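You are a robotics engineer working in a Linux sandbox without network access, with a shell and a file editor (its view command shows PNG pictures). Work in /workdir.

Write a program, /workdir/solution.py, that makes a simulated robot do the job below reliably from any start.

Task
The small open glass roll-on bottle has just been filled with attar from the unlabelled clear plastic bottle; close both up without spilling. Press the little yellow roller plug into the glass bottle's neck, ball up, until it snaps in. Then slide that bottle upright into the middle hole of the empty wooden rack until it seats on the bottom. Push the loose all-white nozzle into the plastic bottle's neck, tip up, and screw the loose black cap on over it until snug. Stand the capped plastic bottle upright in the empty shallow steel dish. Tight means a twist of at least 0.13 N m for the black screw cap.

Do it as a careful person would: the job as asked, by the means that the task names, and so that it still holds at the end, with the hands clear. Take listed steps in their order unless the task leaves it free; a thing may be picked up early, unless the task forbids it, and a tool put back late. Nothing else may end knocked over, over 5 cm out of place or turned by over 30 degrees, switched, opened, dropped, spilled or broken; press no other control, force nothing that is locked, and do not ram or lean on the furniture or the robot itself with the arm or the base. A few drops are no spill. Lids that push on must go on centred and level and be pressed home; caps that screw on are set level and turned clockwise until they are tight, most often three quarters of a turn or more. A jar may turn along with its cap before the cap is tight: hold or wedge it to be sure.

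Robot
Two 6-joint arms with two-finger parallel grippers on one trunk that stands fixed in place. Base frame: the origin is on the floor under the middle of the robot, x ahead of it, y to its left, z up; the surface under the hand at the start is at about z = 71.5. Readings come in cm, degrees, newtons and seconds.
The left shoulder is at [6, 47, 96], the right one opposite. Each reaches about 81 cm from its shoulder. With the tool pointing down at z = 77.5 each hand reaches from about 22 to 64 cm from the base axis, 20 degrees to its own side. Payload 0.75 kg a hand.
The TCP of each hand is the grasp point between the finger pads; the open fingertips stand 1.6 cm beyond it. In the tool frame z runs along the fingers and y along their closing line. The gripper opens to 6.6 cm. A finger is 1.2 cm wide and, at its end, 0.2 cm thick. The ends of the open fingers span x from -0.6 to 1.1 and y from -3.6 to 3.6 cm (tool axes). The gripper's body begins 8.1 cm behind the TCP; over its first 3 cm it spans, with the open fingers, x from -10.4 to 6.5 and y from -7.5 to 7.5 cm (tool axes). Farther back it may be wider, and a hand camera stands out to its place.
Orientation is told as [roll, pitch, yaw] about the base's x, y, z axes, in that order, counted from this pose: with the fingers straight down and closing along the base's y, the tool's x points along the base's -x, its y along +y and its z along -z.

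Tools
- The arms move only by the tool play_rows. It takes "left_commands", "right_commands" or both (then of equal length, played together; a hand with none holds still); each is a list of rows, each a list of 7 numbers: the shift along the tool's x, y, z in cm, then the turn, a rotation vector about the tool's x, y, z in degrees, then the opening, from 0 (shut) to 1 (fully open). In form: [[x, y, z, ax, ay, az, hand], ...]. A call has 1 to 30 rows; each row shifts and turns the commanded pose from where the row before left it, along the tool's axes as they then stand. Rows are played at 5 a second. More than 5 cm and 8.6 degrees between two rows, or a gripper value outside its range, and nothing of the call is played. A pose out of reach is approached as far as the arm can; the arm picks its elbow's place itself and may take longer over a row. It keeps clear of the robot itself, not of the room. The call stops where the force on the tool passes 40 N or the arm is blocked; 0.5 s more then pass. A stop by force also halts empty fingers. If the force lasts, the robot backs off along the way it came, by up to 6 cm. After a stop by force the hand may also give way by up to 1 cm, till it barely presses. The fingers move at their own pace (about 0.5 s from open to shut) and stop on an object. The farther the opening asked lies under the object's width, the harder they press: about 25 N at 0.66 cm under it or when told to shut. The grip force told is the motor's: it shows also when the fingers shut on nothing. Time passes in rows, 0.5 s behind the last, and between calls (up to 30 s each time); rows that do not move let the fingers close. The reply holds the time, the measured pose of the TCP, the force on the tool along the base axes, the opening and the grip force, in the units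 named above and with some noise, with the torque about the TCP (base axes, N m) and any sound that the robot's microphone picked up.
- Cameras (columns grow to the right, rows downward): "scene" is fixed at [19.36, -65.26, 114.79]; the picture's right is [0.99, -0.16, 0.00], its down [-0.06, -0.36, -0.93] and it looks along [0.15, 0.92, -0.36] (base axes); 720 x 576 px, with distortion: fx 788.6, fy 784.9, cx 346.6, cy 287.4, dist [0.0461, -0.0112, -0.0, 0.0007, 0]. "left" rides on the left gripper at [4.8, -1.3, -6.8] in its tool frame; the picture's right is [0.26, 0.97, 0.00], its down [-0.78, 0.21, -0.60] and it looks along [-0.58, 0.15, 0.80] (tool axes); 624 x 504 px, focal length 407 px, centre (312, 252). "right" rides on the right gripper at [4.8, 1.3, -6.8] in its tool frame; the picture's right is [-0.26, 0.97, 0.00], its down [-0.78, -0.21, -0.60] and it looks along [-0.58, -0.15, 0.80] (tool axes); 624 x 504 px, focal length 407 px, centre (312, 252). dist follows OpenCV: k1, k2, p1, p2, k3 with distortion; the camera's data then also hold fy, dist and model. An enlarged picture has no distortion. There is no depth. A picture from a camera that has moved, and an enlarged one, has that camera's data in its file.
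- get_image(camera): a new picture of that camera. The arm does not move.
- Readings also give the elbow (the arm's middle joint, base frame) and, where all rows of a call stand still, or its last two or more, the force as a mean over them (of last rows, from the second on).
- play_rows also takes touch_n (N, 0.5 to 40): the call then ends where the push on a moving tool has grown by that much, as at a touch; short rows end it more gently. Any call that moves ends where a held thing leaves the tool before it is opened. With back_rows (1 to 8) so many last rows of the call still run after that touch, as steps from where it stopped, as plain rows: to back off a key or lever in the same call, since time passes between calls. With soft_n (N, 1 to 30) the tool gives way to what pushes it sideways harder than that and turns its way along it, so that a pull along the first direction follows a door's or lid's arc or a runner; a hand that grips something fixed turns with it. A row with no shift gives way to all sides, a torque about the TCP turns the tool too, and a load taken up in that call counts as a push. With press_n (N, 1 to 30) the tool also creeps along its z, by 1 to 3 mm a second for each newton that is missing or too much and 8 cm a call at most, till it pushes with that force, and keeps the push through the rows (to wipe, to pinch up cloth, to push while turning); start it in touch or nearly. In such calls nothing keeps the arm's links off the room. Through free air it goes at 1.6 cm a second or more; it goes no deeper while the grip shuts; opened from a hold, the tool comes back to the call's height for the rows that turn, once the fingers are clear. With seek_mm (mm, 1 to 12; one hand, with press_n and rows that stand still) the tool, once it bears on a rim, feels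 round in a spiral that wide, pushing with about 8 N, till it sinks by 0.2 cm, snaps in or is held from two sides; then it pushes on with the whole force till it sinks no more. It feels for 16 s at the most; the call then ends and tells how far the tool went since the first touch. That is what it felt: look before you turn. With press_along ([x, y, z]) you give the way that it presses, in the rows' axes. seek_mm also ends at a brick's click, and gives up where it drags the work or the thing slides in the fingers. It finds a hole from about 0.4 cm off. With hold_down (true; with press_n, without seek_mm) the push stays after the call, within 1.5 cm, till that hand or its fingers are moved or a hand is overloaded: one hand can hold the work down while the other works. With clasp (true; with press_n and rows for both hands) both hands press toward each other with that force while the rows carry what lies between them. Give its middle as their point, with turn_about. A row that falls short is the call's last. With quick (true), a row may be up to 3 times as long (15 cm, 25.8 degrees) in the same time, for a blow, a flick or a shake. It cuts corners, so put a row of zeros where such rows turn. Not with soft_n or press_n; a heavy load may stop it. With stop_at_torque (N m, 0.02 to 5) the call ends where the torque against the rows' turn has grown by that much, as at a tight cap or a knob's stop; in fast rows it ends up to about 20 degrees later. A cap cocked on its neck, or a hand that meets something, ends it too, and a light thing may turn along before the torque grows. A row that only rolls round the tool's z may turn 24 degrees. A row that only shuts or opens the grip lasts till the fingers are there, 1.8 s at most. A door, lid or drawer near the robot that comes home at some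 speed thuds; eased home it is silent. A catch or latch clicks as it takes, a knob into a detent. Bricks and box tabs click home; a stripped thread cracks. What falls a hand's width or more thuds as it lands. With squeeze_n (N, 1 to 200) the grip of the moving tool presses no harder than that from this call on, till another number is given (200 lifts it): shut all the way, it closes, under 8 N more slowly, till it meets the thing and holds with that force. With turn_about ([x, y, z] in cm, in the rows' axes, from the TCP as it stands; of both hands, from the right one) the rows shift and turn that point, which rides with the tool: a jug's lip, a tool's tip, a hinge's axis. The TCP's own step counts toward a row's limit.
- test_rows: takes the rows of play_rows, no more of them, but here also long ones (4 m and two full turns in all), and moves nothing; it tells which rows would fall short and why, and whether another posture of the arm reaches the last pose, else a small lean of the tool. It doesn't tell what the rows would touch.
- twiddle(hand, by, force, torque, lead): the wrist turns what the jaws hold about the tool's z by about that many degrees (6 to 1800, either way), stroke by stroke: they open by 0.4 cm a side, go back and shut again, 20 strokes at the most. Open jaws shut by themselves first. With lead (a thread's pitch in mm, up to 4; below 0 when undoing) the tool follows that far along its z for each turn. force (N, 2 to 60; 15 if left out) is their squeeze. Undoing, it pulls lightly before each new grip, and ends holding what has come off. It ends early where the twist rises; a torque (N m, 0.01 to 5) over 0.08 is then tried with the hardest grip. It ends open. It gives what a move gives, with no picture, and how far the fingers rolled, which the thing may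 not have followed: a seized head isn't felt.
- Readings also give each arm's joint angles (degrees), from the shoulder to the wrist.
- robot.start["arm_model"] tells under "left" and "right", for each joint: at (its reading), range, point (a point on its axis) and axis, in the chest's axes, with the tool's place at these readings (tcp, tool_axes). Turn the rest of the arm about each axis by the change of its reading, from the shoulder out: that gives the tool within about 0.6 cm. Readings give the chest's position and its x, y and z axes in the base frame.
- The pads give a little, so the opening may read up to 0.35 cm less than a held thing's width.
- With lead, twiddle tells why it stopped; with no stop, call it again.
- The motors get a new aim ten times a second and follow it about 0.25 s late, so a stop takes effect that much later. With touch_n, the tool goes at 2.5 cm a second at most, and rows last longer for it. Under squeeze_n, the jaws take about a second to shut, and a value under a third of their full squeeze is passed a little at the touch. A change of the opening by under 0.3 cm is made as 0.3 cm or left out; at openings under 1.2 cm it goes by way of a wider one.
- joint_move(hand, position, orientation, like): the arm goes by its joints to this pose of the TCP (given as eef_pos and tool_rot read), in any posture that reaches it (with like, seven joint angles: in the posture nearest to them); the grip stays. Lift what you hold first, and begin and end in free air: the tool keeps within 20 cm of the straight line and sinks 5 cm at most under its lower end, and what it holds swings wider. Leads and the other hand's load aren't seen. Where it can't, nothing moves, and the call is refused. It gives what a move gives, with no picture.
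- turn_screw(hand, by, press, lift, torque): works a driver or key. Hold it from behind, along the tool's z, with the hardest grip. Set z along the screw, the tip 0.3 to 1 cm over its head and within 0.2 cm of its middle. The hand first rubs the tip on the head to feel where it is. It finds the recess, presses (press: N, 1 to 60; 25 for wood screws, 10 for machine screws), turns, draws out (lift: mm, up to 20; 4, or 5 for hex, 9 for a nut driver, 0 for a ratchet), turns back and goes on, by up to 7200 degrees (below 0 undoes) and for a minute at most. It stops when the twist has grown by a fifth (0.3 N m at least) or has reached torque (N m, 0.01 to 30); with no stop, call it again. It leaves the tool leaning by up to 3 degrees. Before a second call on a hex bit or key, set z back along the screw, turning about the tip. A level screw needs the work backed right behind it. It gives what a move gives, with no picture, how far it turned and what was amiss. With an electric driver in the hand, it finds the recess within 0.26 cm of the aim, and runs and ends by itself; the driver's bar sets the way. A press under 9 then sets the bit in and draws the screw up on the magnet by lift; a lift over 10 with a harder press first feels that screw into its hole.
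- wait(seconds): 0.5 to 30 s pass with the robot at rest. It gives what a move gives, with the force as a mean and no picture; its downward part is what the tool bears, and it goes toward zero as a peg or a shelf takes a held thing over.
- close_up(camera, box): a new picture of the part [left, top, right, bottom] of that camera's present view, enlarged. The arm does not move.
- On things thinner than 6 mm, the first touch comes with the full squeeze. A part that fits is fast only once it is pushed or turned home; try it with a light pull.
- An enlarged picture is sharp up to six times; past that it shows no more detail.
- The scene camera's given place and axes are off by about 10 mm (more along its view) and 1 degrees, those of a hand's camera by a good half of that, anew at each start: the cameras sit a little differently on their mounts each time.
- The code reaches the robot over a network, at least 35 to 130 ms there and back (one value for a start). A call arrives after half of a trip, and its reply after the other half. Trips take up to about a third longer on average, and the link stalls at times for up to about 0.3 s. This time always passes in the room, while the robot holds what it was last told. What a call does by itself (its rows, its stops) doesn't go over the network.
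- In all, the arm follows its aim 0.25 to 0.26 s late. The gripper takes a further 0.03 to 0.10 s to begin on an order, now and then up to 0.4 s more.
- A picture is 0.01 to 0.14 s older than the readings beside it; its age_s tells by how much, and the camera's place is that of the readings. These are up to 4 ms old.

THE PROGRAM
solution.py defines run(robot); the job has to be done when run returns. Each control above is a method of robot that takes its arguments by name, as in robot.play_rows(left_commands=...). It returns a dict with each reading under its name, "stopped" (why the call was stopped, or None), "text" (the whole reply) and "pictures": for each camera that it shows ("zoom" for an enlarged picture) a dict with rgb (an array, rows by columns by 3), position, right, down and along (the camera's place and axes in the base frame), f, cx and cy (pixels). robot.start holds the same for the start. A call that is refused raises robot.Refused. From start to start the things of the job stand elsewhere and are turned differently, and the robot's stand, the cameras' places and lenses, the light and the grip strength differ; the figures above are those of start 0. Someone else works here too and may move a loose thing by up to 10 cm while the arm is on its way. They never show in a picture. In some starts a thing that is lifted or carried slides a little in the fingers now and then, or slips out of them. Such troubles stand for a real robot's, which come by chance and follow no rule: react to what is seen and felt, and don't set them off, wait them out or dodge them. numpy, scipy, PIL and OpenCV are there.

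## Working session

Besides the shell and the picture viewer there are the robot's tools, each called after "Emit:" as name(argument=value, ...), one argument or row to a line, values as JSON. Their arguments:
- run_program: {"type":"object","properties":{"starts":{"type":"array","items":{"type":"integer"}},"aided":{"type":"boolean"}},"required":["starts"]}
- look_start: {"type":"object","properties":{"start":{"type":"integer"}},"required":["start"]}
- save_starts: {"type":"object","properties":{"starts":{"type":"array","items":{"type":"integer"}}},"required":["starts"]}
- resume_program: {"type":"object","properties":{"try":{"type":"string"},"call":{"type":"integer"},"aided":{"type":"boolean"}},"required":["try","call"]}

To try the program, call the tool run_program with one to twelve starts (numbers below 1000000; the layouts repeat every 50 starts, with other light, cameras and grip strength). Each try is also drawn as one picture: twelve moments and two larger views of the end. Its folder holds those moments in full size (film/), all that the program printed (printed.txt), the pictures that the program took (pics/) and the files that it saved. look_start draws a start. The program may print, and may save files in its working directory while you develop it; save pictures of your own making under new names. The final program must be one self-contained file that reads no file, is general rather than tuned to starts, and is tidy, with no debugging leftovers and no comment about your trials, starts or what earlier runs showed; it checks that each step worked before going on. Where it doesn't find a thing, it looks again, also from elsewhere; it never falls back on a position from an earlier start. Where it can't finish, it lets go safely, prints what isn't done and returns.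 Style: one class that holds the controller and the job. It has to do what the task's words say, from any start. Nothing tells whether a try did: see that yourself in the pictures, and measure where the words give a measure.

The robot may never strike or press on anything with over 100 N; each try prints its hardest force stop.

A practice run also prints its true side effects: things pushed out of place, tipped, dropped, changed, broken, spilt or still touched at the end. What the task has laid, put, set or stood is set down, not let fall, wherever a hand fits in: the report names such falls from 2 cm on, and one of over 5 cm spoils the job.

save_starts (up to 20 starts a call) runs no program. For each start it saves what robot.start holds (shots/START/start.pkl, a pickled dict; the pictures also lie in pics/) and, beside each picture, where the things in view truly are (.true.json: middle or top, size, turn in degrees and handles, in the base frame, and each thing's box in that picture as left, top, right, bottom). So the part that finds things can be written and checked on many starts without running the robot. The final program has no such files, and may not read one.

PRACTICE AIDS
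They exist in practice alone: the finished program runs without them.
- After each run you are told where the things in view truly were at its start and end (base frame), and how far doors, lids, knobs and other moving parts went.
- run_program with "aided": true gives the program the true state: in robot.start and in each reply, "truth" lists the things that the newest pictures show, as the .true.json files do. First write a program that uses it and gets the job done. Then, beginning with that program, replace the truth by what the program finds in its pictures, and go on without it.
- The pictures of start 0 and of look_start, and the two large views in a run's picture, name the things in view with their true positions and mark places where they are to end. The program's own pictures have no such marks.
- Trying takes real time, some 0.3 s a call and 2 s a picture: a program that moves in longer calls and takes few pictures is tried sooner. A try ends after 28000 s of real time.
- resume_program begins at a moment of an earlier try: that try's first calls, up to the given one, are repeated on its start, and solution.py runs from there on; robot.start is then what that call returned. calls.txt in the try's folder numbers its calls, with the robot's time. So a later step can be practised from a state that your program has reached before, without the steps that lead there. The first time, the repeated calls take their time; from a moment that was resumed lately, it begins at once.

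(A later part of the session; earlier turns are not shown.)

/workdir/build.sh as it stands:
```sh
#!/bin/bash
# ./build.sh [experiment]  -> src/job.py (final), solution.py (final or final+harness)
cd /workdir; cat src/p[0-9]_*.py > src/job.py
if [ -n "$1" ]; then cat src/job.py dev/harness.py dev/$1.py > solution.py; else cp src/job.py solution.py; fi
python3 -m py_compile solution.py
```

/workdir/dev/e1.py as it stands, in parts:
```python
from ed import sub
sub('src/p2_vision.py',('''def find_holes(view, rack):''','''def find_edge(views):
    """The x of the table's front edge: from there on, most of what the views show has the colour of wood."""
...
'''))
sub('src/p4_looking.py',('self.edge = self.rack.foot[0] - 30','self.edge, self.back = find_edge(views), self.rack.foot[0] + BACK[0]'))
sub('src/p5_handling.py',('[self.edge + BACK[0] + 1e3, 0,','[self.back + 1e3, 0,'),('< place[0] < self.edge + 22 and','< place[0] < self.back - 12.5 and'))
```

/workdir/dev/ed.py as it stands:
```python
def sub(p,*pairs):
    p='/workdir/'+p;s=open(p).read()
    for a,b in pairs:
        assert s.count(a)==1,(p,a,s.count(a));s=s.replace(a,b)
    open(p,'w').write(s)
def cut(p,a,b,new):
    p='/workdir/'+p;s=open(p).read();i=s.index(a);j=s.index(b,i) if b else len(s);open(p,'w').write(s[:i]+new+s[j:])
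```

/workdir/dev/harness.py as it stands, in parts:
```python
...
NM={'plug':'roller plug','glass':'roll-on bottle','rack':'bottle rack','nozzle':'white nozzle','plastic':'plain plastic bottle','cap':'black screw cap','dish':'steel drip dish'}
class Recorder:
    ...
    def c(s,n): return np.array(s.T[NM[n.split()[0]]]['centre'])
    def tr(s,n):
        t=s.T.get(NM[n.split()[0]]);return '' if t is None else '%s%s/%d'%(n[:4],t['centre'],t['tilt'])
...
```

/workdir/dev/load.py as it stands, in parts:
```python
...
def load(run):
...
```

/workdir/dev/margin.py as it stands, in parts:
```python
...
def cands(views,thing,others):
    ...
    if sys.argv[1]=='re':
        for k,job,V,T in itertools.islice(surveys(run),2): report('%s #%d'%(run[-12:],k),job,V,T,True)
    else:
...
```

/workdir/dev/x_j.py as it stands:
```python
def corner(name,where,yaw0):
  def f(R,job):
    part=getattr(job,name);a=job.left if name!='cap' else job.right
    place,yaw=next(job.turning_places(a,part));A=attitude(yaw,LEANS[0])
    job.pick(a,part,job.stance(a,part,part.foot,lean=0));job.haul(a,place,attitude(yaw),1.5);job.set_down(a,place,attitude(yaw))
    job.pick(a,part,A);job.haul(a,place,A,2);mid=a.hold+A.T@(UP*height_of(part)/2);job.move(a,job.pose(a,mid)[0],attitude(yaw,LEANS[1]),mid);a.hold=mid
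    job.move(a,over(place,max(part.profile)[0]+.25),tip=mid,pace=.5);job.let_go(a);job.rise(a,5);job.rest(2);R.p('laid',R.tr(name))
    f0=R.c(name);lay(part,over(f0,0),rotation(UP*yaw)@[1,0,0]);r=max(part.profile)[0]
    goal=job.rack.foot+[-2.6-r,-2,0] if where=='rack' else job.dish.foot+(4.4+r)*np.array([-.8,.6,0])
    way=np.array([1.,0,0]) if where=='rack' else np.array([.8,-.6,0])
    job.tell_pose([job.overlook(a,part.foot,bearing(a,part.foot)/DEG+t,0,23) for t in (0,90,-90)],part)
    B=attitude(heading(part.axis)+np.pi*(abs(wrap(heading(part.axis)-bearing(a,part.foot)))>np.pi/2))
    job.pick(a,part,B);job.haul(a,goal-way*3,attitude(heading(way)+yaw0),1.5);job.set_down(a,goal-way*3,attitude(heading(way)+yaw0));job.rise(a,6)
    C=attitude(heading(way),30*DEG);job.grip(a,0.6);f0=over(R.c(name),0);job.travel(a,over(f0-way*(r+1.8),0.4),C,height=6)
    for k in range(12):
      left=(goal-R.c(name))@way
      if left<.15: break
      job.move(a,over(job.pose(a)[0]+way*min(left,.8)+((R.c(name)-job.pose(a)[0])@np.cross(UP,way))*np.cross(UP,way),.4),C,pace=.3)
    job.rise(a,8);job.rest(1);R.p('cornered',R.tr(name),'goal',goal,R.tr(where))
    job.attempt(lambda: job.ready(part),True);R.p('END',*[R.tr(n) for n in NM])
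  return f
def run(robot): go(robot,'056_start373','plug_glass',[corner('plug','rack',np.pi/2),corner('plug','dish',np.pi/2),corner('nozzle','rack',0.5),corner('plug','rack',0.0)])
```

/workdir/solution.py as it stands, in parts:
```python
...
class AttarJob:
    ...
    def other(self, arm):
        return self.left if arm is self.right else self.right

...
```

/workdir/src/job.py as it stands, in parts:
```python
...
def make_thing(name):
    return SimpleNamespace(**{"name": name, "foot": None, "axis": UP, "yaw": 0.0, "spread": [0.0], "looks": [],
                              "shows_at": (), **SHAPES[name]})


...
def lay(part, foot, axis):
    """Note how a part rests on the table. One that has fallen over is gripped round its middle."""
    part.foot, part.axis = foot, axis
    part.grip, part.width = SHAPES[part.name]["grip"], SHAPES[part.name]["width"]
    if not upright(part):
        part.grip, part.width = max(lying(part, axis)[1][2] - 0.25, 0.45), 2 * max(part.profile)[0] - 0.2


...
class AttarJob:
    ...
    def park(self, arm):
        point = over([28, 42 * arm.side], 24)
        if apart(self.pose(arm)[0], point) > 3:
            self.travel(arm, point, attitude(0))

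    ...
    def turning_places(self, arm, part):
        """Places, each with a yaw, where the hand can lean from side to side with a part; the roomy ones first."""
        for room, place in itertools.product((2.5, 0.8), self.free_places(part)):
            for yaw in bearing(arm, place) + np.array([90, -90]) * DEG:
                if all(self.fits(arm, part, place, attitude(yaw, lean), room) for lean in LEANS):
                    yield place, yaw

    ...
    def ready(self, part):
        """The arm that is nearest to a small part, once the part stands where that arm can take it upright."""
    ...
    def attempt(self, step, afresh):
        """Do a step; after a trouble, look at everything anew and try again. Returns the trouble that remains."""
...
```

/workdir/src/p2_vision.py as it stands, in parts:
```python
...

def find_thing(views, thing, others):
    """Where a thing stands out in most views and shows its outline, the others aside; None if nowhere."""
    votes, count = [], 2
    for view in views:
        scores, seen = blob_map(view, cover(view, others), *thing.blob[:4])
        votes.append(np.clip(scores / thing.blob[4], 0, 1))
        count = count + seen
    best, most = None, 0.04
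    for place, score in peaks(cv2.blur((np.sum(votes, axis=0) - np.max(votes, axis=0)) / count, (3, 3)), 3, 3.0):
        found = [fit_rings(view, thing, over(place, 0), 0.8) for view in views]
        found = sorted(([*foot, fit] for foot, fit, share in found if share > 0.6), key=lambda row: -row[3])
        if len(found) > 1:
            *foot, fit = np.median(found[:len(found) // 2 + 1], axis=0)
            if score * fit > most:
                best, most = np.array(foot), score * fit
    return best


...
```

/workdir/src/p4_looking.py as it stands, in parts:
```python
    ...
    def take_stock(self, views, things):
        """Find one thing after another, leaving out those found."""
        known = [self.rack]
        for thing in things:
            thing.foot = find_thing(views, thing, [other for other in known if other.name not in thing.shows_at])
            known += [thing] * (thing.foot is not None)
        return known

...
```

```bash
cd /workdir; grep -l -E 'cap ?\[[^]]*\]/([4-9][0-9]|1[0-9][0-9])' runs/*/o.txt | head -20; grep -h -E "pose cap" runs/*/o.txt | tail -12 | cut -c1-200; grep -h -o -E 'cap ?\[[^]]*\]/[0-9]+' runs/*/o.txt | sed 's/.*\///' | sort -n | uniq -c | tail -20; cat dev/x_g.py | head -30
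```

```text
runs/044_start200/o.txt
runs/047_start200/o.txt
runs/054_start342/o.txt
#340 t412 pose cap [ 32.3  -16.17  71.5 ] tilt 0 head 0 cap[33.0, -16.0, 72.8]/0
#234 t305 pose cap [ 43.15 -11.15  71.5 ] tilt 0 head 0 cap[43.0, -11.0, 72.8]/0
#220 t289 pose cap [ 43.29 -10.87  71.5 ] tilt 0 head 0 cap[43.0, -11.0, 72.8]/0
#388 t472 pose cap [ 32.98 -11.5   71.5 ] tilt 0 head 0 cap[33.0, -11.0, 72.8]/0
#322 t390 pose cap [32.46 -5.92 71.5 ] tilt 0 head 0 cap[33.0, -6.0, 72.8]/0
#321 t380 pose cap [33.3  -5.97 71.5 ] tilt 0 head 0 cap[33.0, -6.0, 72.8]/0
#202 t419 pose cap [33.27 -6.   71.5 ] tilt 0 head 0 cap[33.0, -6.0, 72.8]/0
#308 t398 pose cap [33.07 -6.22 71.5 ] tilt 0 head 0 cap[33.0, -6.0, 72.8]/0
#427 t561 pose cap [33.09 -6.2  71.5 ] tilt 0 head 0 cap[33.0, -6.0, 72.8]/0
#542 t724 pose cap [33.08 -6.22 71.5 ] tilt 0 head 0 cap[33.0, -6.0, 72.8]/0
#662 t887 pose cap [33.08 -6.22 71.5 ] tilt 0 head 0 cap[33.0, -6.0, 72.8]/0
#780 t1048 pose cap [33.15 -6.2  71.5 ] tilt 0 head 0 cap[33.0, -6.0, 72.8]/0
      1 33
      2 34
      5 35
      2 38
      2 39
      4 40
      1 42
      1 45
      9 89
      6 90
      2 91
      3 113
      1 135
      1 140
      1 142
      1 143
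      1 145
      1 146
      2 179
      8 180
def forced(offs):
  def f(R,job):
    out=open('e.txt','a');tw0=job.twist_in;pl0=job.play;P=[];it=iter(offs)
    def play(arm,c,**k):
      r=pl0(arm,c,**k)
      if arm.load is not None: P.append((arm.load.foot.copy(),R.T[NM[arm.load.name.split()[0]]]['tilt']))
      return r
    job.play=play
    def tw(arm,mouth,depth,turns):
      o=next(it,(0,0));A=job.pose(arm)[1];d=(A@[o[0],o[1],0])*[1,1,0]
      P.clear();s=tw0(arm,mouth+d,depth,turns);print(arm.load.name,o,'n',len(P)-2,'sunk %.2f w %.2f'%(s,job.width(arm)),*['%.2f/%d'%(mouth[2]-p[2],t) for p,t in P[1:]],R.tr('plastic'),file=out,flush=True);return s
    job.twist_in=tw;pb0=job.put_back
    def pb(arm):
      t=arm.load;P.clear();pb0(arm);print('  put back',[x for _,x in P],R.tr(t.name),'origin',arm.origin[0],file=out,flush=True)
    job.put_back=pb;en0=job.enter
    def en(arm,b,A,d):
      import operator
      while True:
        en0(arm,b,A,d)
        if not operator.length_hint(it): break
        part=arm.load;job.put_back(arm);job.pick(arm,part,arm.origin[1])
    job.enter=en
  return f
def run(robot): go(robot,RUN,STEP,[forced(OFFS)]+STEPS)
RUN,STEP,STEPS='057_start410','fit_nozzle',['fit_nozzle']
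OFFS=[(-.25,0),(.25,0),(0,.25),(0,-.25),(-.35,0),(.35,0),(0,.35),(0,-.35),(-.2,.2),(.2,-.2),(0,0)]
```

```bash
cd /workdir/dev; sed -i 's/itertools.islice(surveys(run),2)/itertools.islice(surveys(run),4)/' margin.py; timeout 400 python3 margin.py re 044 047 2>&1 | tail -12
```

```text
(no output)
```

```bash
cd /workdir; ls runs/044_start200 runs/047_start200 | head -20; grep -E "stock|pose|survey|TROUB" runs/047_start200/o.txt | cut -c1-170 | head -20;  grep -E "stock|pose|survey|TROUB" runs/044_start200/o.txt | cut -c1-170 | head -20
```

```text
runs/044_start200:
calls.txt
cap.pkl
e.txt
film
film.png
log.pkl
nozzle.pkl
o.txt
pics
printed.txt
solution.py
v306.jpg
v309.jpg
v523.jpg

runs/047_start200:
calls.txt
e.txt
film
#106 t148 pose cap [ 38.77 -16.28  71.5 ] tilt 90 head -60 cap[38.2, -16.2, 72.8]/89
#144 t202 pose cap [ 38.67 -16.16  71.5 ] tilt 0 head 0 cap[38.1, -16.1, 72.8]/0
#170 t246 pose cap [ 34.4  -11.18  71.5 ] tilt 90 head -80 cap[33.9, -11.1, 72.8]/89
#204 t298 pose cap [ 33.56 -11.55  71.5 ] tilt 0 head 0 cap[33.0, -11.4, 72.8]/0
#230 t343 pose cap [ 44.37 -20.78  71.5 ] tilt 90 head 140 cap[43.8, -20.7, 72.8]/89
#265 t390 pose cap [ 41.64 -21.48  71.5 ] tilt 0 head 0 cap[41.0, -21.4, 72.8]/0
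#292 t436 pose cap [ 38.27 -16.18  71.5 ] tilt 90 head 130 cap[37.7, -16.1, 72.8]/89
#332 t486 pose cap [ 37.59 -16.46  71.5 ] tilt 0 head 0 cap[37.0, -16.4, 72.8]/0
#392 t575 pose nozzle [30.87 -7.4  71.5 ] tilt 0 head 0 nozz[30.3, -7.3, 72.6]/0
#419 t621 pose nozzle [ 35.34 -10.4   71.5 ] tilt 80 head -40 nozz[34.7, -10.3, 72.5]/81
#459 t680 pose nozzle [ 32.5  -24.42  71.5 ] tilt 0 head 0 nozz[31.8, -24.3, 72.6]/0
#485 t725 pose nozzle [36.67 -7.2  71.5 ] tilt 130 head -160 nozz[36.1, -7.1, 72.4]/133
#519 t777 pose nozzle [ 33.42 -26.63  71.5 ] tilt 0 head 0 nozz[32.7, -26.5, 72.6]/0
#545 t822 pose nozzle [ 38.34 -14.27  71.5 ] tilt 130 head 70 nozz[37.7, -14.1, 72.6]/0
#583 t876 pose nozzle [ 32.83 -24.08  71.5 ] tilt 0 head 0 nozz[32.1, -24.0, 72.6]/0
```

```bash
cd /workdir/dev; cat fall.py | head -30; cat ../runs/044_start200/e.txt | head -20
```

```text
from load import *
import json
L=json.load(open('/workdir/layouts.json'));D=pickle.load(open('/workdir/runs/038_start209/log.pkl','rb'))
rng=np.random.default_rng(1)
from collections import Counter
C=Counter()
for k in sys.argv[2:]:
  for _ in range(14):
    j=AttarJob(SimpleNamespace(start=D['start']));t0=time.time()
    for n in NM: getattr(j,n).foot=over(L[k][n],0)
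    j.rack.yaw=np.pi/2;j.edge=j.rack.foot[0]-30;j.back=j.rack.foot[0]+4.5
    part=getattr(j,sys.argv[1]);r=max(part.profile)[0];a=rng.uniform(0,6.28);mode=rng.integers(2)
    gap=rng.choice([0,.5,1.0])
    if mode: f=j.rack.foot+[-2.6-r-gap,rng.uniform(-9,9),0]
    else: b=rng.uniform(1.8,4.2);f=j.dish.foot+(4.6+r+gap)*np.array([np.cos(b),np.sin(b),0])
    lay(part,f,np.array([np.cos(a),np.sin(a),0]))
    res=None
    for room in (.6,.2,-.2,-.6):
        w=j.turning(part,room)
        if w: res=(room,w[0].name,'skew %d lean %d'%(wrap(2*(yaw_of(w[1])-a))/2/DEG,lean_of(w[1])/DEG));break
    C['rack' if mode else 'dish',gap,res and res[0]]+=1
    if not res: print(k,'rack' if mode else 'dish',gap,f[:2].round(1),res,'%.0fs'%(time.time()-t0),'bottles',apart(f,j.glass.foot).round(1),apart(f,j.plastic.foot).round(1))
for k in sorted(C,key=str): print(k,C[k])
cap 0 w 2.51 cap[39.5, -19.4, 72.8]/180
cap 1 w 2.5 cap[37.4, -16.1, 72.8]/180
cap 2 w 2.54 cap[36.9, -15.5, 72.8]/180
cap 3 w 2.5 cap[38.0, -16.5, 72.8]/180
cap 4 w 2.54 cap[37.6, -16.2, 72.8]/180
cap 5 w 2.52 cap[36.5, -23.7, 72.8]/89
cap 6 w 2.41 cap[38.4, -15.9, 72.8]/89
nozzle 0 w 1.87 nozz[31.2, -7.9, 72.6]/0
nozzle 1 w 1.87 nozz[33.9, -10.9, 72.5]/81
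nozzle 2 w 2.21 nozz[30.1, -10.2, 72.6]/0
nozzle 3 w 1.86 nozz[33.8, -9.4, 72.5]/81
nozzle 4 w 2.21 nozz[30.5, -9.5, 72.6]/0
nozzle 5 w 1.87 nozz[35.9, -11.6, 72.4]/133
```

```bash
cd /workdir/dev; grep -l "cap.pkl\|'.pkl'\|+'.pkl" *.py | head; python3 - <<'E' 2>&1 | tail -20
import sys
sys.argv=['x','none']
from margin import *
D=pickle.load(open('/workdir/runs/044_start200/cap.pkl','rb'))
print(type(D),len(D),[type(x) for x in D][:4])
x=D[0] if isinstance(D,list) else D
print([type(y) for y in x] if isinstance(x,(list,tuple)) else x.keys())
E
```

```text
<class 'list'> 7 [<class 'tuple'>, <class 'tuple'>, <class 'tuple'>, <class 'tuple'>]
[<class 'list'>, <class 'dict'>, <class 'numpy.ndarray'>]
```

```bash
cd /workdir/dev; python3 - <<'E' 2>&1 | tail -20
import sys
sys.argv=['x','none']
from margin import *
for n in ('cap','nozzle'):
  D=pickle.load(open('/workdir/runs/044_start200/%s.pkl'%n,'rb'))
  for V,T,p in D:
    t=make_thing(n);C=cands(V,t,[]);print(n,len(V),T.get('centre'),T.get('tilt'),[('%.2f'%s,f[:2].round(1)) for s,f in C])
E
```

```text
Traceback (most recent call last):
  File "<stdin>", line 7, in <module>
  File "/workdir/dev/margin.py", line 5, in cands
    scores,seen=blob_map(view,cover(view,others),*thing.blob[:4]);votes.append(np.clip(scores/thing.blob[4],0,1));count=count+seen
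                              ~~~~~^^^^^^^^^^^^^
  File "/workdir/src/job.py", line 350, in cover
    mask = view.clear.copy()
           ^^^^^^^^^^
AttributeError: 'tuple' object has no attribute 'clear'
```

```bash
cd /workdir/dev && python3 - <<'E'
from ed import sub
sub('src/p4_looking.py',('''        """Find one thing after another, leaving out those found."""''','''        """Find one thing after another, leaving out those found. The small parts belong in front of the rack."""'''),
('''            thing.foot = find_thing(views, thing, [other for other in known if other.name not in thing.shows_at])
''','''            others = [other for other in known if other.name not in thing.shows_at]
            thing.foot = find_thing(views, thing, others, self.rack.foot[0] if thing.looks else np.inf)
'''))
sub('src/p2_vision.py',('''def find_thing(views, thing, others):
    """Where a thing stands out in most views and shows its outline, the others aside; None if nowhere."""''','''def find_thing(views, thing, others, limit):
    """Where a thing stands out in most views and shows its outline, the others aside; None if nowhere.
    Beyond a limit in x it has to stand out far more."""'''),
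('''            if score * fit > most:
                best, most = np.array(foot), score * fit
''','''            score *= fit * (1.0 if foot[0] < limit else 0.15)
            if score > most:
                best, most = np.array(foot), score
'''))
sub('dev/x_j.py',("[corner('plug','rack',np.pi/2),corner('plug','dish',np.pi/2),corner('nozzle','rack',0.5),corner('plug','rack',0.0)]","[corner('plug','rack',np.pi/2),corner('plug','dish',np.pi/2),corner('nozzle','rack',0.5),corner('cap','dish',0.0)]"))
E
cd /workdir; ./build.sh x_j; awk 'length>120{print FILENAME": "FNR}' src/p*.py; grep -n "find_thing" solution.py
```

```text
499:def find_thing(views, thing, others, limit):
877:            thing.foot = find_thing(views, thing, others, self.rack.foot[0] if thing.looks else np.inf)
```

Emit:
resume_program(
  try="056_start373",
  call=102,
  aided=true,
)

```text
start 373: the program ran to its end; ended at 702 s after 409 calls; force stops 1, the hardest at 41 N; side effects: musk bottle tipped; something was spilt; picture: runs/079_start373/film.png
truly, at the start (base frame, cm): roller plug middle [38.0, 16.0, 72.3], turned -90.0 degrees; roll-on bottle middle [29.5, 11.3, 74.8], turned 102.0 degrees; third rack hole top [48.0, 16.0, 72.3], turned -90.0 degrees; plain plastic bottle middle [30.3, 2.8, 76.1], turned 95.0 degrees; steel drip dish middle [44.5, -1.0, 72.4], turned -90.0 degrees; black screw cap middle [33.0, -6.0, 72.8], turned -90.0 degrees; white nozzle middle [33.0, 20.0, 72.6], turned -90.0 degrees; tester card middle [53.0, -9.0, 71.5], turned -95.0 degrees; small glass beaker middle [54.0, -23.0, 74.4], turned -90.0 degrees; bottle rack middle [48.0, 16.0, 73.0], turned -90.0 degrees; felt pen middle [51.4, 31.1, 71.9], turned 8.0 degrees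; syringe plunger middle [58.4, 30.3, 72.4], slid to -0.0 (shut 0.0, open 5.8); syringe middle [58.6, 32.2, 72.4], turned -96.0 degrees; small steel funnel middle [64.0, -18.5, 73.5], turned -90.0 degrees; sponge middle [56.0, -34.5, 72.8]; gold cap middle [50.0, 55.2, 73.0], turned -90.0 degrees
truly, at the end (base frame, cm): roller plug middle [34.0, 5.6, 72.1], turned 5.0 degrees; roll-on bottle middle [29.5, 11.3, 74.8], turned 102.0 degrees; third rack hole top [48.2, 16.0, 72.3], turned -90.0 degrees; plain plastic bottle middle [35.3, -1.5, 73.8], turned 45.0 degrees; steel drip dish middle [46.8, -2.8, 72.4], turned -82.0 degrees; black screw cap middle [33.0, -6.0, 72.8], turned -90.0 degrees; bottle rack middle [48.2, 16.0, 73.0], turned -90.0 degrees; white nozzle middle [33.0, 20.0, 72.6], turned -90.0 degrees; small glass beaker middle [54.0, -23.0, 74.4], turned -90.0 degrees; tester card middle [31.0, -45.0, 71.5], turned -90.0 degrees; felt pen middle [51.4, 31.1, 71.9], turned 8.0 degrees; kitchen scale tare button middle [49.9, -56.0, 73.4], slid to -0.0 (shut 0.0, open 0.2); sponge middle [56.0, -34.5, 72.8]; rose water atomiser middle [74.0, -24.0, 75.8], turned -90.0 degrees; kitchen scale middle [58.5, -50.5, 72.4], turned -90.0 degrees; atomiser button middle [74.0, -24.0, 81.3], slid to -0.0 (shut 0.0, open 0.6)
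truly, parts that move: syringe plunger slides from 0 (shut) to 58 (open) mm: -0 at the start, -0 to -0 on the way, -0 at the end; kitchen scale tare button slides from 0 (shut) to 2 (open) mm: -0 at the start, -0 to -0 on the way, -0 at the end; atomiser button slides from 0 (shut) to 6 (open) mm: -0 at the start, -0 to -0 on the way, -0 at the end
the left hand was stopped on its way
```

```bash
cd /workdir; grep -E "cornered|laid|pose|pick|/take|TROUB|END|FAIL|!!|stock|TEXT [^N]" runs/079_start373/o.txt | sed 's/hold\[[^]]*\]//; s/  */ /g' | cut -c1-210 | tail -50
```

```text
#102 t0 pick left plug yaw-44/lean0
#119 t145 /take [38.23 15.75 71.5 ] plug[38.0, 16.0, 72.3]/1 w0.86 F[0.8, 0.3, 0.2] Mz0.04
#128 t157 pick left plug yaw54/lean40
#146 t176 /take [31.62 28.31 71.5 ] plug[31.3, 28.5, 72.3]/0 w0.86 F[-1.2, 0.4, 0.1] Mz-0.05
#149 t181 !!SLID plug -0.97 [32.2 28.66 74.15] plug[31.5, 28.2, 74.2]/84 w0.86 F[-3.6, 8.9, 5.8] Mz0.05
#154 t189 laid plug[31.8, 28.5, 72.1]/80
#167 t210 pose plug [32.08 28.29 71.5 ] tilt 90 head -130 plug[31.8, 28.5, 72.1]/80
#167 t210 pick left plug yaw50/lean0
#176 t226 /take [32.09 28.28 71.5 ] plug[31.8, 28.5, 72.1]/80 w1.06 F[-3.7, 1.0, 0.4] Mz-0.05
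#192 t250 !!MOVED plug [42. 14.2 72.1] plug[44.5, 14.9, 72.1]/80 [ 28.04 -42.3 96.46] [42.02 14.11 71.9 ]
#198 t258 cornered plug[44.9, 14.7, 72.1]/80 goal [44.99 13.77 71.5 ] rack[48.1, 16.0, 73.0]/0
#301 t390 stock dish [ 0.16 -0.19] plug [-0.11 -0.39] nozz [ 0.26 -0.22] cap [ 0.16 -0.2 ] plas [ 0.08 -0.25] glas [ 0.19 -0.18]
#301 t390 pose plug [45.07 14.45 71.5 ] tilt 90 head -80 plug[44.9, 14.7, 72.1]/80
#301 t390 pose nozzle [33.26 19.78 71.5 ] tilt 0 head 0 nozz[33.0, 20.0, 72.6]/0
#301 t390 pose cap [33.09 -6.2 71.5 ] tilt 0 head 0 cap[33.0, -6.0, 72.8]/0
#301 t390 pick left plug yaw180/lean20
#315 t423 /take [45.07 14.41 71.5 ] plug[44.9, 14.6, 72.2]/78 w1.49 F[-3.1, 3.4, 1.1] Mz-0.03
#340 t456 pose plug [32.98 28.88 71.5 ] tilt 115 head -60 plug[32.7, 28.8, 72.1]/80
#340 t456 pick left plug yaw-60/lean40
#351 t473 /take [32.98 28.88 71.5 ] plug[32.9, 28.9, 72.1]/82 w1.06 F[-0.9, 0.6, 0.3] Mz-0.02
#356 t484 !!SLID plug 0.87 [31.98 28.99 72.85] plug[31.8, 29.3, 74.0]/3 w1.06 F[-3.6, 8.4, 6.0] Mz0.03
#377 t512 pose plug [31.75 30.48 71.5 ] tilt 100 head 100 plug[31.5, 30.7, 72.1]/80
#377 t512 pick left plug yaw100/lean40
#390 t533 /take [31.83 30.49 71.5 ] plug[31.5, 30.7, 72.1]/80 w1.06 F[3.2, 0.7, -0.1] Mz-0.09
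#393 t540 !!SLID plug -0.64 [32.01 30.76 73.41] plug[31.4, 30.5, 73.5]/7 w1.06 F[-3.4, 8.0, 6.4] Mz0.04
#394 t541 !!SLID plug 0.84 [31.7 30.23 72.57] plug[31.4, 30.4, 73.5]/7 w1.06 F[-3.5, 7.6, 5.8] Mz0.02
#414 t567 pose plug [31.72 30.7 71.5 ] tilt 0 head 0 plug[31.4, 30.9, 72.3]/0
#414 t567 END plug[31.4, 30.9, 72.3]/0 glas[29.5, 11.3, 74.8]/0 rack[48.2, 16.0, 73.0]/0 nozz[33.0, 20.0, 72.6]/0 plas[30.3, 2.8, 76.1]/0 cap[33.0, -6.0, 72.8]/0 dish[44.5, -1.0, 72.4]/0
#414 t567 pick left plug yaw-32/lean0
#431 t585 /take [31.64 30.6 71.5 ] plug[31.4, 30.8, 72.3]/1 w0.86 F[0.3, 0.0, -0.2] Mz-0.08
#439 t597 pick left plug yaw58/lean40
#454 t614 /take [31.54 31.28 71.5 ] plug[31.3, 31.5, 72.3]/1 w0.86 F[0.3, -0.9, -0.6] Mz0.02
#457 t619 !!SLID plug -0.63 [32.24 31.8 74.08] plug[31.6, 31.3, 74.1]/83 w0.86 F[-4.1, 7.9, 6.1] Mz0.04
#462 t627 laid plug[32.7, 31.1, 72.1]/80
#475 t649 pose plug [33.05 30.96 71.5 ] tilt 100 head -110 plug[32.7, 31.1, 72.1]/80
#475 t649 pick left plug yaw-110/lean0
#485 t662 /take [33.05 30.96 71.5 ] plug[32.8, 31.1, 72.2]/80 w1.06 F[2.5, 0.0, 0.1] Mz0.05
#505 t692 !!MOVED plug [37.9 4.3 72.1] plug[36.3, 5.3, 72.1]/80 [ 27.92 -41.87 96.38] [39.17 3.21 72.43]
#506 t694 !!MOVED plug [36.3 5.3 72.1] plug[34.0, 5.6, 72.1]/80 [ 27.92 -41.87 96.38] [40.03 2.45 72.54]
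#511 t702 TEXT stopped in row 4 (left hand): the force on the tool passed its limit at 41 N (the readings are from after the stop); the commanded pose is now the measured one 
#511 t702 !!MOVED plastic [33.3 -0.4 76. ] plas[35.2, -1.6, 73.8]/90 [ 27.92 -41.88 96.38] [42.34 -0.65 71.89]
#511 t702 FAIL Trouble('the left hand was stopped on its way') move:731 < f:1635 < go:1597
```

View /workdir/runs/079_start373/film.png

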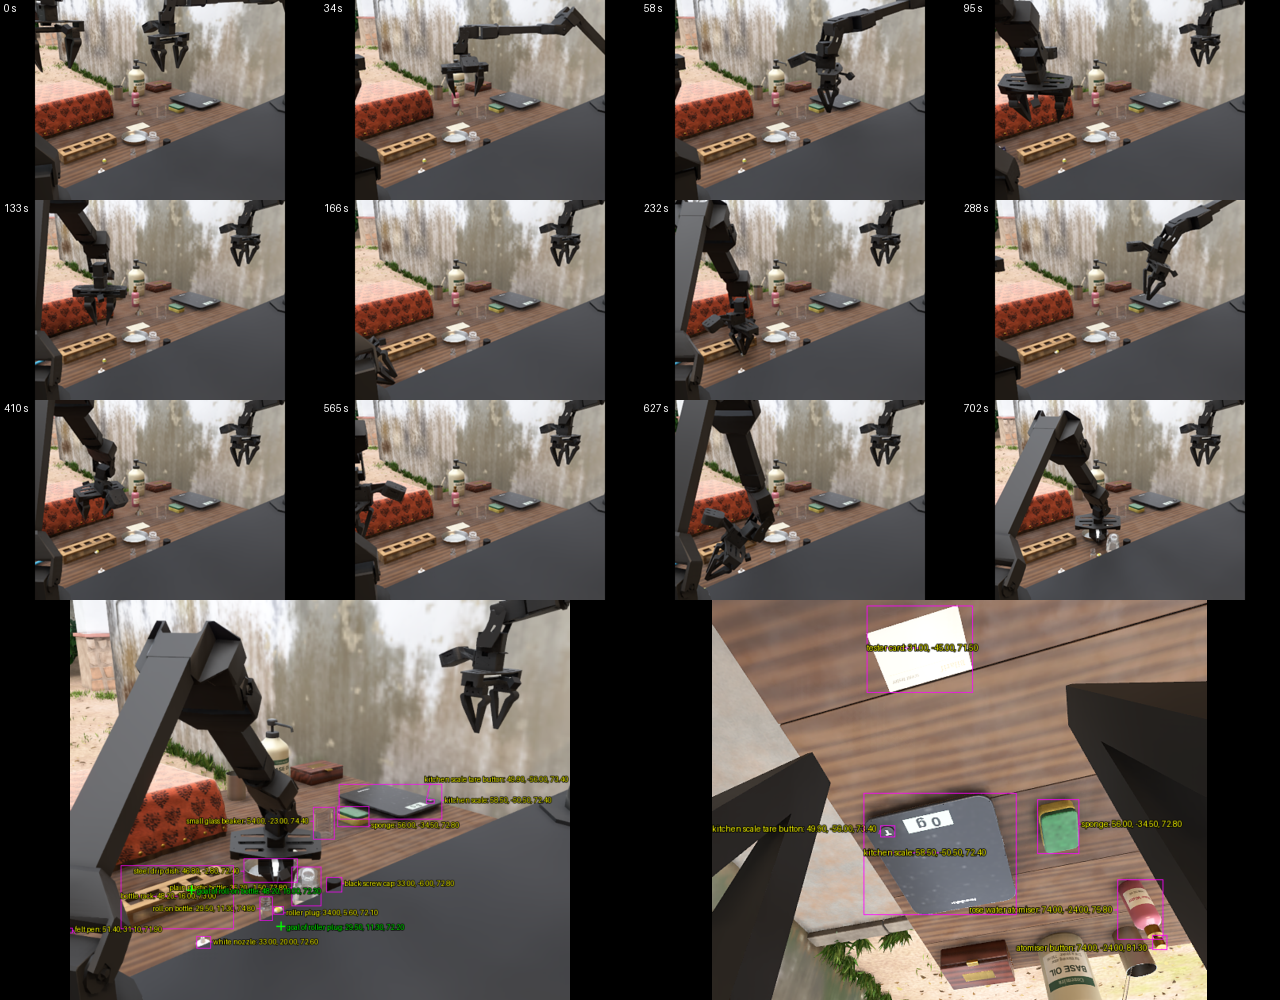

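```bash
cd /workdir/dev && python3 - <<'E'
from ed import sub
sub('dev/x_j.py',("[corner('plug','rack',np.pi/2),corner('plug','dish',np.pi/2),corner('nozzle','rack',0.5),corner('cap','dish',0.0)]","[corner('cap',None,0.0),corner('nozzle','rack',0.5)]"),
("    f0=R.c(name);lay(part","    if where is None: job.attempt(lambda: job.ready(part),True);R.p('END',*[R.tr(n) for n in NM]);return\n    f0=R.c(name);lay(part"),
("place,yaw=next(job.turning_places(a,part))","job.park(job.other(a));place,yaw=next(job.turning_places(a,part))"))
E
cd /workdir; ./build.sh x_j
```

```text
(no output)
```

Emit:
resume_program(
  try="056_start373",
  call=102,
  aided=true,
)

```text
start 373: the program ran to its end; ended at 448 s after 252 calls; force stops 1, the hardest at 40 N; side effects: none; picture: runs/080_start373/film.png
truly, at the start (base frame, cm): roller plug middle [38.0, 16.0, 72.3], turned -90.0 degrees; roll-on bottle middle [29.5, 11.3, 74.8], turned 102.0 degrees; third rack hole top [48.0, 16.0, 72.3], turned -90.0 degrees; plain plastic bottle middle [30.3, 2.8, 76.1], turned 95.0 degrees; steel drip dish middle [44.5, -1.0, 72.4], turned -90.0 degrees; black screw cap middle [33.0, -6.0, 72.8], turned -90.0 degrees; white nozzle middle [33.0, 20.0, 72.6], turned -90.0 degrees; tester card middle [53.0, -9.0, 71.5], turned -95.0 degrees; small glass beaker middle [54.0, -23.0, 74.4], turned -90.0 degrees; bottle rack middle [48.0, 16.0, 73.0], turned -90.0 degrees; felt pen middle [51.4, 31.1, 71.9], turned 8.0 degrees; syringe plunger middle [58.4, 30.3, 72.4], slid to -0.0 (shut 0.0, open 5.8); syringe middle [58.6, 32.2, 72.4], turned -96.0 degrees; small steel funnel middle [64.0, -18.5, 73.5], turned -90.0 degrees; sponge middle [56.0, -34.5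, 72.8]; gold cap middle [50.0, 55.2, 73.0], turned -90.0 degrees
truly, at the end (base frame, cm): roller plug middle [38.0, 16.0, 72.3], turned -90.0 degrees; roll-on bottle middle [29.5, 11.3, 74.8], turned 102.0 degrees; third rack hole top [48.0, 16.0, 72.3], turned -90.0 degrees; plain plastic bottle middle [30.3, 2.8, 76.1], turned 95.0 degrees; steel drip dish middle [44.5, -1.0, 72.4], turned -90.0 degrees; white nozzle middle [32.0, 25.8, 72.6], turned 1.0 degrees; bottle rack middle [48.0, 16.0, 73.0], turned -90.0 degrees; syringe plunger middle [58.4, 30.3, 72.4], slid to -0.0 (shut 0.0, open 5.8); syringe middle [58.6, 32.2, 72.4], turned -96.0 degrees; tester card middle [31.0, -45.0, 71.5], turned -90.0 degrees; kitchen scale tare button middle [49.9, -56.0, 73.4], slid to -0.0 (shut 0.0, open 0.2); black screw cap middle [34.3, -14.0, 72.8], turned -20.0 degrees; sponge middle [56.0, -34.5, 72.8]; small glass beaker middle [54.0, -23.0, 74.4], turned -90.0 degrees; kitchen scale middle [58.5, -50.5, 72.4], turned -90.0 degrees; tester card middle [53.0, -9.0, 71.5], turned -95.0 degrees
truly, parts that move: syringe plunger slides from 0 (shut) to 58 (open) mm: -0 at the start, -0 to -0 on the way, -0 at the end; kitchen scale tare button slides from 0 (shut) to 2 (open) mm: -0 at the start, -0 to -0 on the way, -0 at the end; atomiser button slides from 0 (shut) to 6 (open) mm: -0 at the start, -0 to -0 on the way, -0 at the end
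the nozzle wasn't gripped properly
```

```bash
cd /workdir; grep -E "cornered|laid|pose|pick|/take|TROUB|END|FAIL|!!|stock|TEXT [^N]" runs/080_start373/o.txt | sed 's/hold\[[^]]*\]//; s/  */ /g' | cut -c1-210 | tail -40
```

```text
#104 t131 pick right cap yaw71/lean0
#124 t151 /take [33.23 -6.29 71.5 ] cap[33.0, -6.0, 72.8]/0 w2.51 F[-0.6, -1.7, 0.2] Mz-0.01
#133 t162 pick right cap yaw139/lean40
#154 t183 /take [ 34.84 -14.36 71.5 ] cap[34.6, -14.1, 72.8]/0 w2.51 F[0.0, -1.2, -0.9] Mz0.04
#157 t188 !!SLID cap -1.63 [ 34.14 -13.16 74.58] cap[35.0, -13.8, 74.7]/84 w2.51 F[-12.3, -6.6, 5.9] Mz0.02
#162 t196 laid cap[34.8, -13.6, 72.8]/89
#263 t325 stock dish [ 0.17 -0.17] plug [ 0.24 -0.2 ] nozz [ 0.26 -0.19] cap [ 0.12 -0.24] plas [ 0.08 -0.24] glas [ 0.18 -0.18]
#263 t325 pose plug [38.24 15.8 71.5 ] tilt 0 head 0 plug[38.0, 16.0, 72.3]/0
#263 t325 pose nozzle [33.26 19.81 71.5 ] tilt 0 head 0 nozz[33.0, 20.0, 72.6]/0
#263 t325 pose cap [ 34.92 -13.77 71.5 ] tilt 90 head -40 cap[34.8, -13.6, 72.8]/89
#263 t325 pick right cap yaw-40/lean40
#277 t354 /take [ 34.96 -13.73 71.5 ] cap[34.8, -13.5, 72.8]/89 w2.51 F[-3.3, -2.6, -0.6] Mz0.05
#280 t359 !!SLID cap -0.95 [ 35.81 -14.81 74.43] cap[34.6, -13.6, 74.5]/5 w2.51 F[-5.2, -13.4, 6.0] Mz0.01
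#281 t360 !!SLID cap 1.28 [ 34.86 -13.93 73.14] cap[34.6, -13.6, 74.5]/5 w2.51 F[-4.2, -12.6, 5.2] Mz-0.03
#302 t386 pose cap [ 34.4 -14.29 71.5 ] tilt 0 head 0 cap[34.3, -14.0, 72.8]/0
#302 t386 END plug[38.0, 16.0, 72.3]/0 glas[29.5, 11.3, 74.8]/0 rack[48.0, 16.0, 73.0]/0 nozz[33.0, 20.0, 72.6]/0 plas[30.3, 2.8, 76.1]/0 cap[34.3, -14.0, 72.8]/0 dish[44.5, -1.0, 72.4]/0
#304 t393 pick left nozzle yaw-45/lean0
#324 t414 /take [33.23 19.82 71.5 ] nozz[33.1, 20.0, 72.6]/1 w0.53 F[-0.3, -0.4, -0.5] Mz0.11
#331 t423 TEXT stopped in row 1 (left hand): the force on the tool passed its limit at 40 N (the readings are from after the stop); the commanded pose is now the measured one 
#332 t424 pick left nozzle yaw52/lean40
#354 t448 FAIL Trouble("the nozzle wasn't gripped properly") take:1103 < pick:1087 < f:1623 < go:1597
```

```bash
cd /workdir; awk '{n=substr($1,2)+0} n>=322 && n<=354' runs/080_start373/o.txt | sed 's/  */ /g' | cut -c1-230; python3 - <<'E'
import pickle,numpy as np
D=pickle.load(open('runs/080_start373/log.pkl','rb'))
for i in range(323,333):
    n,kw,r=D['log'][i]
    print(i+1,n,np.round(np.array(kw.get('left_commands',[[0]*7]))[:,:6].sum(0),2),len(kw.get('left_commands',[])),r['left_eef_pos'],r['left_tool_rot'],r['left_wrist_force'],r['left_joint angles'],r['stopped'] and r['stopped'][:30])
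E
```

```text
#322 t412 play ease [33.18 19.86 72.81] w1.29 F[-0.5, -0.3, -2.9] Mz0.08
#324 t414 /take [33.23 19.82 71.5 ] hold[ 0.29 -0. 3.01] nozz[33.1, 20.0, 72.6]/1 w0.53 F[-0.3, -0.4, -0.5] Mz0.11
#324 t414 haul left [33. 26. 71.5] yaw52/lean0 1.50
#326 t418 set_down left [33. 26. 71.5] yaw52/lean0
#327 t419 play lower [32.79 26.24 72.65] hold[ 0.29 -0. 3.01] nozz[32.6, 26.5, 73.8]/1 w0.53 F[-4.4, 2.8, 4.5] Mz0.06
#328 t420 play lower [32.61 26.38 72.02] hold[ 0.29 -0. 3.01] nozz[32.4, 26.6, 73.1]/1 w0.53 F[-2.1, 0.7, 6.1] Mz-0.01
#329 t421 play lower [32.62 26.36 71.49] hold[ 0.29 -0. 3.01] nozz[32.4, 26.6, 72.6]/1 w0.53 F[-2.8, 2.0, 8.2] Mz-0.02
#330 t422 play ease [32.64 26.37 71.49] hold[ 0.29 -0. 3.01] nozz[32.4, 26.6, 72.6]/1 w0.53 F[-2.7, -0.1, -1.4] Mz-0.06
#331 t423 TEXT stopped in row 1 (left hand): the force on the tool passed its limit at 40 N (the readings are from after the stop); the commanded pose is now the measured one 
#332 t424 /release [32.91 26.06 75.39] w2.51 F[-0.4, -0.3, -8.7] Mz-0.04
#332 t424 pick left nozzle yaw52/lean40
#338 t431 measure nozzle [32.86 26.33 71.5 ] moved [0.12 0.04 0. ] fit 0.80 share 1.00 nozz[32.6, 26.5, 72.6]/0
#341 t434 measure nozzle [32.84 26.29 71.5 ] moved [-0.02 -0.04 0. ] fit 0.82 share 1.00 nozz[32.6, 26.5, 72.6]/0
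#342 t435 /settle [32.86 26.31 74.01] w2.51 F[-8.0, 3.9, 6.7] Mz-0.08
#346 t439 play settle [32.92 26.27 73.06] w2.51 F[6.9, -2.0, -2.9] Mz-0.00
#346 t439 /settle [32.92 26.27 73.06] w2.51 F[6.9, -2.0, -2.9] Mz-0.00
#348 t441 play take [32.88 26.27 72.89] w1.35 F[-7.5, 1.7, 12.4] Mz-0.06
#349 t442 play ease [32.88 26.25 72.89] w1.39 F[2.6, 0.8, -3.3] Mz-0.03
#352 t446 play ease [32.92 26.24 71.52] hold[-0.58 0. 2.78] nozz[32.0, 25.8, 72.6]/0 w0.00 F[1.3, 0.6, -3.9] Mz-0.00
#354 t448 /release [33.06 26.21 75.16] w2.51 F[9.5, -3.0, -10.8] Mz0.01
#354 t448 FAIL Trouble("the nozzle wasn't gripped properly") take:1103 < pick:1087 < f:1623 < go:1597
324 wait [0 0 0 0 0 0] 0 [33.31, 20.21, 74.43] [0.1, 1.2, -42.8] [-0.3, -0.4, -0.5] [44.5, 31.5, 0.0, 111.8, -0.1, 37.9, 1.7] None
325 play_rows [-0.08 -0.07 -2.17  0.15 -0.6   0.19] 1 [33.3, 20.07, 75.89] [-0.1, 1.0, -42.9] [8.0, -8.5, -9.4] [44.5, 29.3, 0.0, 111.8, 0.2, 39.9, 1.4] None
326 play_rows [-2.100e-01  6.190e+00  1.000e-02 -2.000e-02 -5.600e-01 -9.737e+01] 15 [33.16, 26.65, 76.24] [0.7, 0.0, 54.4] [8.8, -6.8, -9.0] [36.8, 23.6, 0.0, 122.5, 0.1, 34.6, 91.0] None
327 play_rows [ 0.04  0.99  1.55 -3.33 -0.09  0.14] 2 [32.8, 26.98, 75.64] [1.9, 0.0, 54.4] [-4.4, 2.8, 4.5] [36.8, 24.5, 0.0, 122.7, 0.1, 34.7, 91.0] None
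328 play_rows [-0.01  0.    0.61  0.14  0.15 -0.18] 2 [32.64, 27.11, 75.01] [2.5, 0.0, 54.4] [-2.1, 0.7, 6.1] [36.7, 25.6, 0.0, 122.7, 0.1, 34.2, 91.0] None
329 play_rows [-0.01 -0.01  0.63 -0.03  0.02 -0.02] 2 [32.65, 27.1, 74.48] [2.4, 0.0, 54.4] [-2.8, 2.0, 8.2] [36.7, 26.5, 0.0, 122.7, 0.1, 33.2, 91.1] None
330 play_rows [-0.05 -0.22 -0.57  0.63 -0.17  0.28] 2 [32.67, 27.11, 74.48] [2.4, 0.0, 54.4] [-2.7, -0.1, -1.4] [36.7, 26.5, 0.0, 122.7, 0.1, 33.2, 91.0] None
331 play_rows [0. 0. 0. 0. 0. 0.] 1 [32.76, 27.03, 74.66] [2.1, 0.0, 54.4] [0.1, -0.3, 1.3] [36.7, 26.2, 0.0, 122.6, 0.2, 33.2, 90.9] stopped in row 1 (left hand): 
332 play_rows [ 0.1  -0.73 -3.44  2.2   0.17  0.06] 2 [32.92, 26.84, 77.04] [1.5, 0.2, 54.5] [-0.4, -0.3, -8.7] [36.7, 22.2, 0.0, 122.6, 0.4, 36.7, 90.8] None
333 play_rows [ 0.15 -0.21 -9.47  0.75  0.19  0.11] 8 [33.07, 26.59, 86.53] [0.8, 0.4, 54.4] [0.3, -0.8, -9.3] [36.7, 8.6, 0.0, 118.9, 0.6, 53.3, 90.8] None
```

```bash
cd /workdir; ./build.sh; diff dev/final_v2.py src/job.py | head -150
```

```text
205a206
> # shows_at: the stands that can't be taken for it, so that it can be searched for right at them, or in them.
220c221
<         grip=1.07, width=0.86, seat=5.83, rim=1.6),
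---
>         shows_at=("rack", "dish"), grip=1.07, width=0.86, seat=5.83, rim=1.6),
225c226
<         grip=1.55, width=0.52, seat=8.07, rim=1.27),
---
>         shows_at=("rack",), grip=1.55, width=0.52, seat=8.07, rim=1.27),
230c231
<         grip=1.1, width=2.44, seat=7.95, rim=2.6),
---
>         shows_at=("dish",), grip=1.1, width=2.44, seat=7.95, rim=2.6),
234c235
<         grip=8.1, width=2.1, rim=9.15),
---
>         shows_at=("rack", "dish"), grip=8.1, width=2.1, rim=9.15),
238c239
<         grip=4.0, width=1.7, rim=6.6),
---
>         shows_at=("rack", "dish"), grip=4.0, width=1.7, rim=6.6),
248c249
<                               **SHAPES[name]})
---
>                               "shows_at": (), **SHAPES[name]})
376c377,378
<             "yellow": lambda: 2 * green - red - blue, "pale": lambda: 3 * (blue - red) / (red + blue + 0.2),
---
>             "yellow": lambda: (2 * green - red - blue) * (blue < 3 * red),
>             "pale": lambda: 3 * (blue - red) / (red + blue + 0.2),
497,498c499,501
< def find_thing(views, thing, others):
<     """Where a thing stands out in most views and shows its outline, the others aside; None if nowhere."""
---
> def find_thing(views, thing, others, limit):
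>     """Where a thing stands out in most views and shows its outline, the others aside; None if nowhere.
>     Beyond a limit in x it has to stand out far more."""
510,511c513,515
<             if score * fit > most:
<                 best, most = np.array(foot), score * fit
---
>             score *= fit * (1.0 if foot[0] < limit else 0.15)
>             if score > most:
>                 best, most = np.array(foot), score
869c873
<         """Find one thing after another, leaving out those found. A bottle may stand in the rack or the dish."""
---
>         """Find one thing after another, leaving out those found. The small parts belong in front of the rack."""
872,873c876,877
<             stands = [self.rack, self.dish] if thing in (self.glass, self.plastic) else []
<             thing.foot = find_thing(views, thing, [other for other in known if other not in stands])
---
>             others = [other for other in known if other.name not in thing.shows_at]
>             thing.foot = find_thing(views, thing, others, self.rack.foot[0] if thing.looks else np.inf)
878,879c882,883
<         others = [thing for thing in self.things if thing is not part and apart(thing.foot, part.foot) > 4]
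<         lay(part, *fit_pose(views, part, others))
---
>         others = [thing for thing in self.things if apart(thing.foot, part.foot) > 4]
>         lay(part, *fit_pose(views, part, [thing for thing in others if thing.name not in part.shows_at]))
1009c1013
<         """Places with room round them and well within reach, the best first."""
---
>         """Places with room round them, within reach and in a survey's view, the best first."""
1011c1015,1016
<                   if max(SHELF[0] + 9, self.edge + 3) < place[0] < self.back - 12.5 and abs(place[1]) < 25]
---
>                   if max(SHELF[0] + 9, self.edge + 3) < place[0] < self.back - 12.5
>                   and -42 < place[1] - self.rack.foot[1] < 19]
1031,1033c1036,1039
<     def turning(self, part):
<         """How to take a fallen part across its axis and lean the hand over so that the part's top comes up: the arm,
<         its axes, the place and yaw at which to do it, and the last lean. None if there is no way."""
---
>     def turning(self, part, room):
>         """How to take a fallen part across its axis and lean the hand over so that the part's top comes up; failing
>         that, how to take it any way round and just carry it into the open. Returns the arm, its axes, the place and
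>         yaw to go to, and the last lean; None if the hand hasn't so much room."""
1036,1044c1042,1052
<         for loss in np.array([0, 12, 40, 60, 80]) * DEG:
<             grips = ((0, LEANS[0] + loss, LEANS[1]), (np.pi, LEANS[1] - loss, LEANS[0]))
<             for arm, along, (flip, lean, last) in itertools.product(self.arms, headings, grips):
<                 first = attitude(along + flip, lean)
<                 if self.fits(arm, part, part.foot, first):
<                     joints = posture(arm, over(part.foot, 2), first, TIP)
<                     for place, yaw in sites[arm.name]:
<                         if line(arm, joints, over(place, 2), attitude(yaw, lean), TIP, 5, 9 * DEG) is not None:
<                             return arm, first, place, yaw, last if loss < 20 * DEG else lean
---
>         grips = [grip for loss in (0, 12 * DEG) for along in headings
>                  for grip in ((along, LEANS[0] + loss, LEANS[1]), (along + np.pi, LEANS[1] - loss, LEANS[0]))]
>         grips += [(headings[0] + (skew + flip) * DEG, lean * DEG, lean * DEG) for skew, lean, flip
>                   in itertools.product((0, 20, -20, 40, -40, 60, -60, 80, -80), (0, 20, -20, 40, -35), (0, 180))]
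>         for (along, lean, last), arm in itertools.product(grips, self.arms):
>             first = attitude(along, lean)
>             if self.fits(arm, part, part.foot, first, room):
>                 joints = posture(arm, over(part.foot, 2), first, TIP)
>                 for place, yaw in sites[arm.name]:
>                     if line(arm, joints, over(place, 2), attitude(yaw, lean), TIP, 5, 9 * DEG) is not None:
>                         return arm, first, place, yaw, last
1088a1097,1098
>         if not upright(thing):  # It may have been taken by its ends.
>             thing.width = max(thing.width, self.width(arm))
1181c1191
<             way = self.turning(part)
---
>             way = self.turning(part, 0.6)
1184c1194,1196
<                 continue
---
>                 way = next(filter(None, (self.turning(part, room) for room in (0.6, 0.2, -0.2, -0.6))), None)
>             if way is None:
>                 raise Trouble(f"there is no room for the hand at the {part.name}")
```

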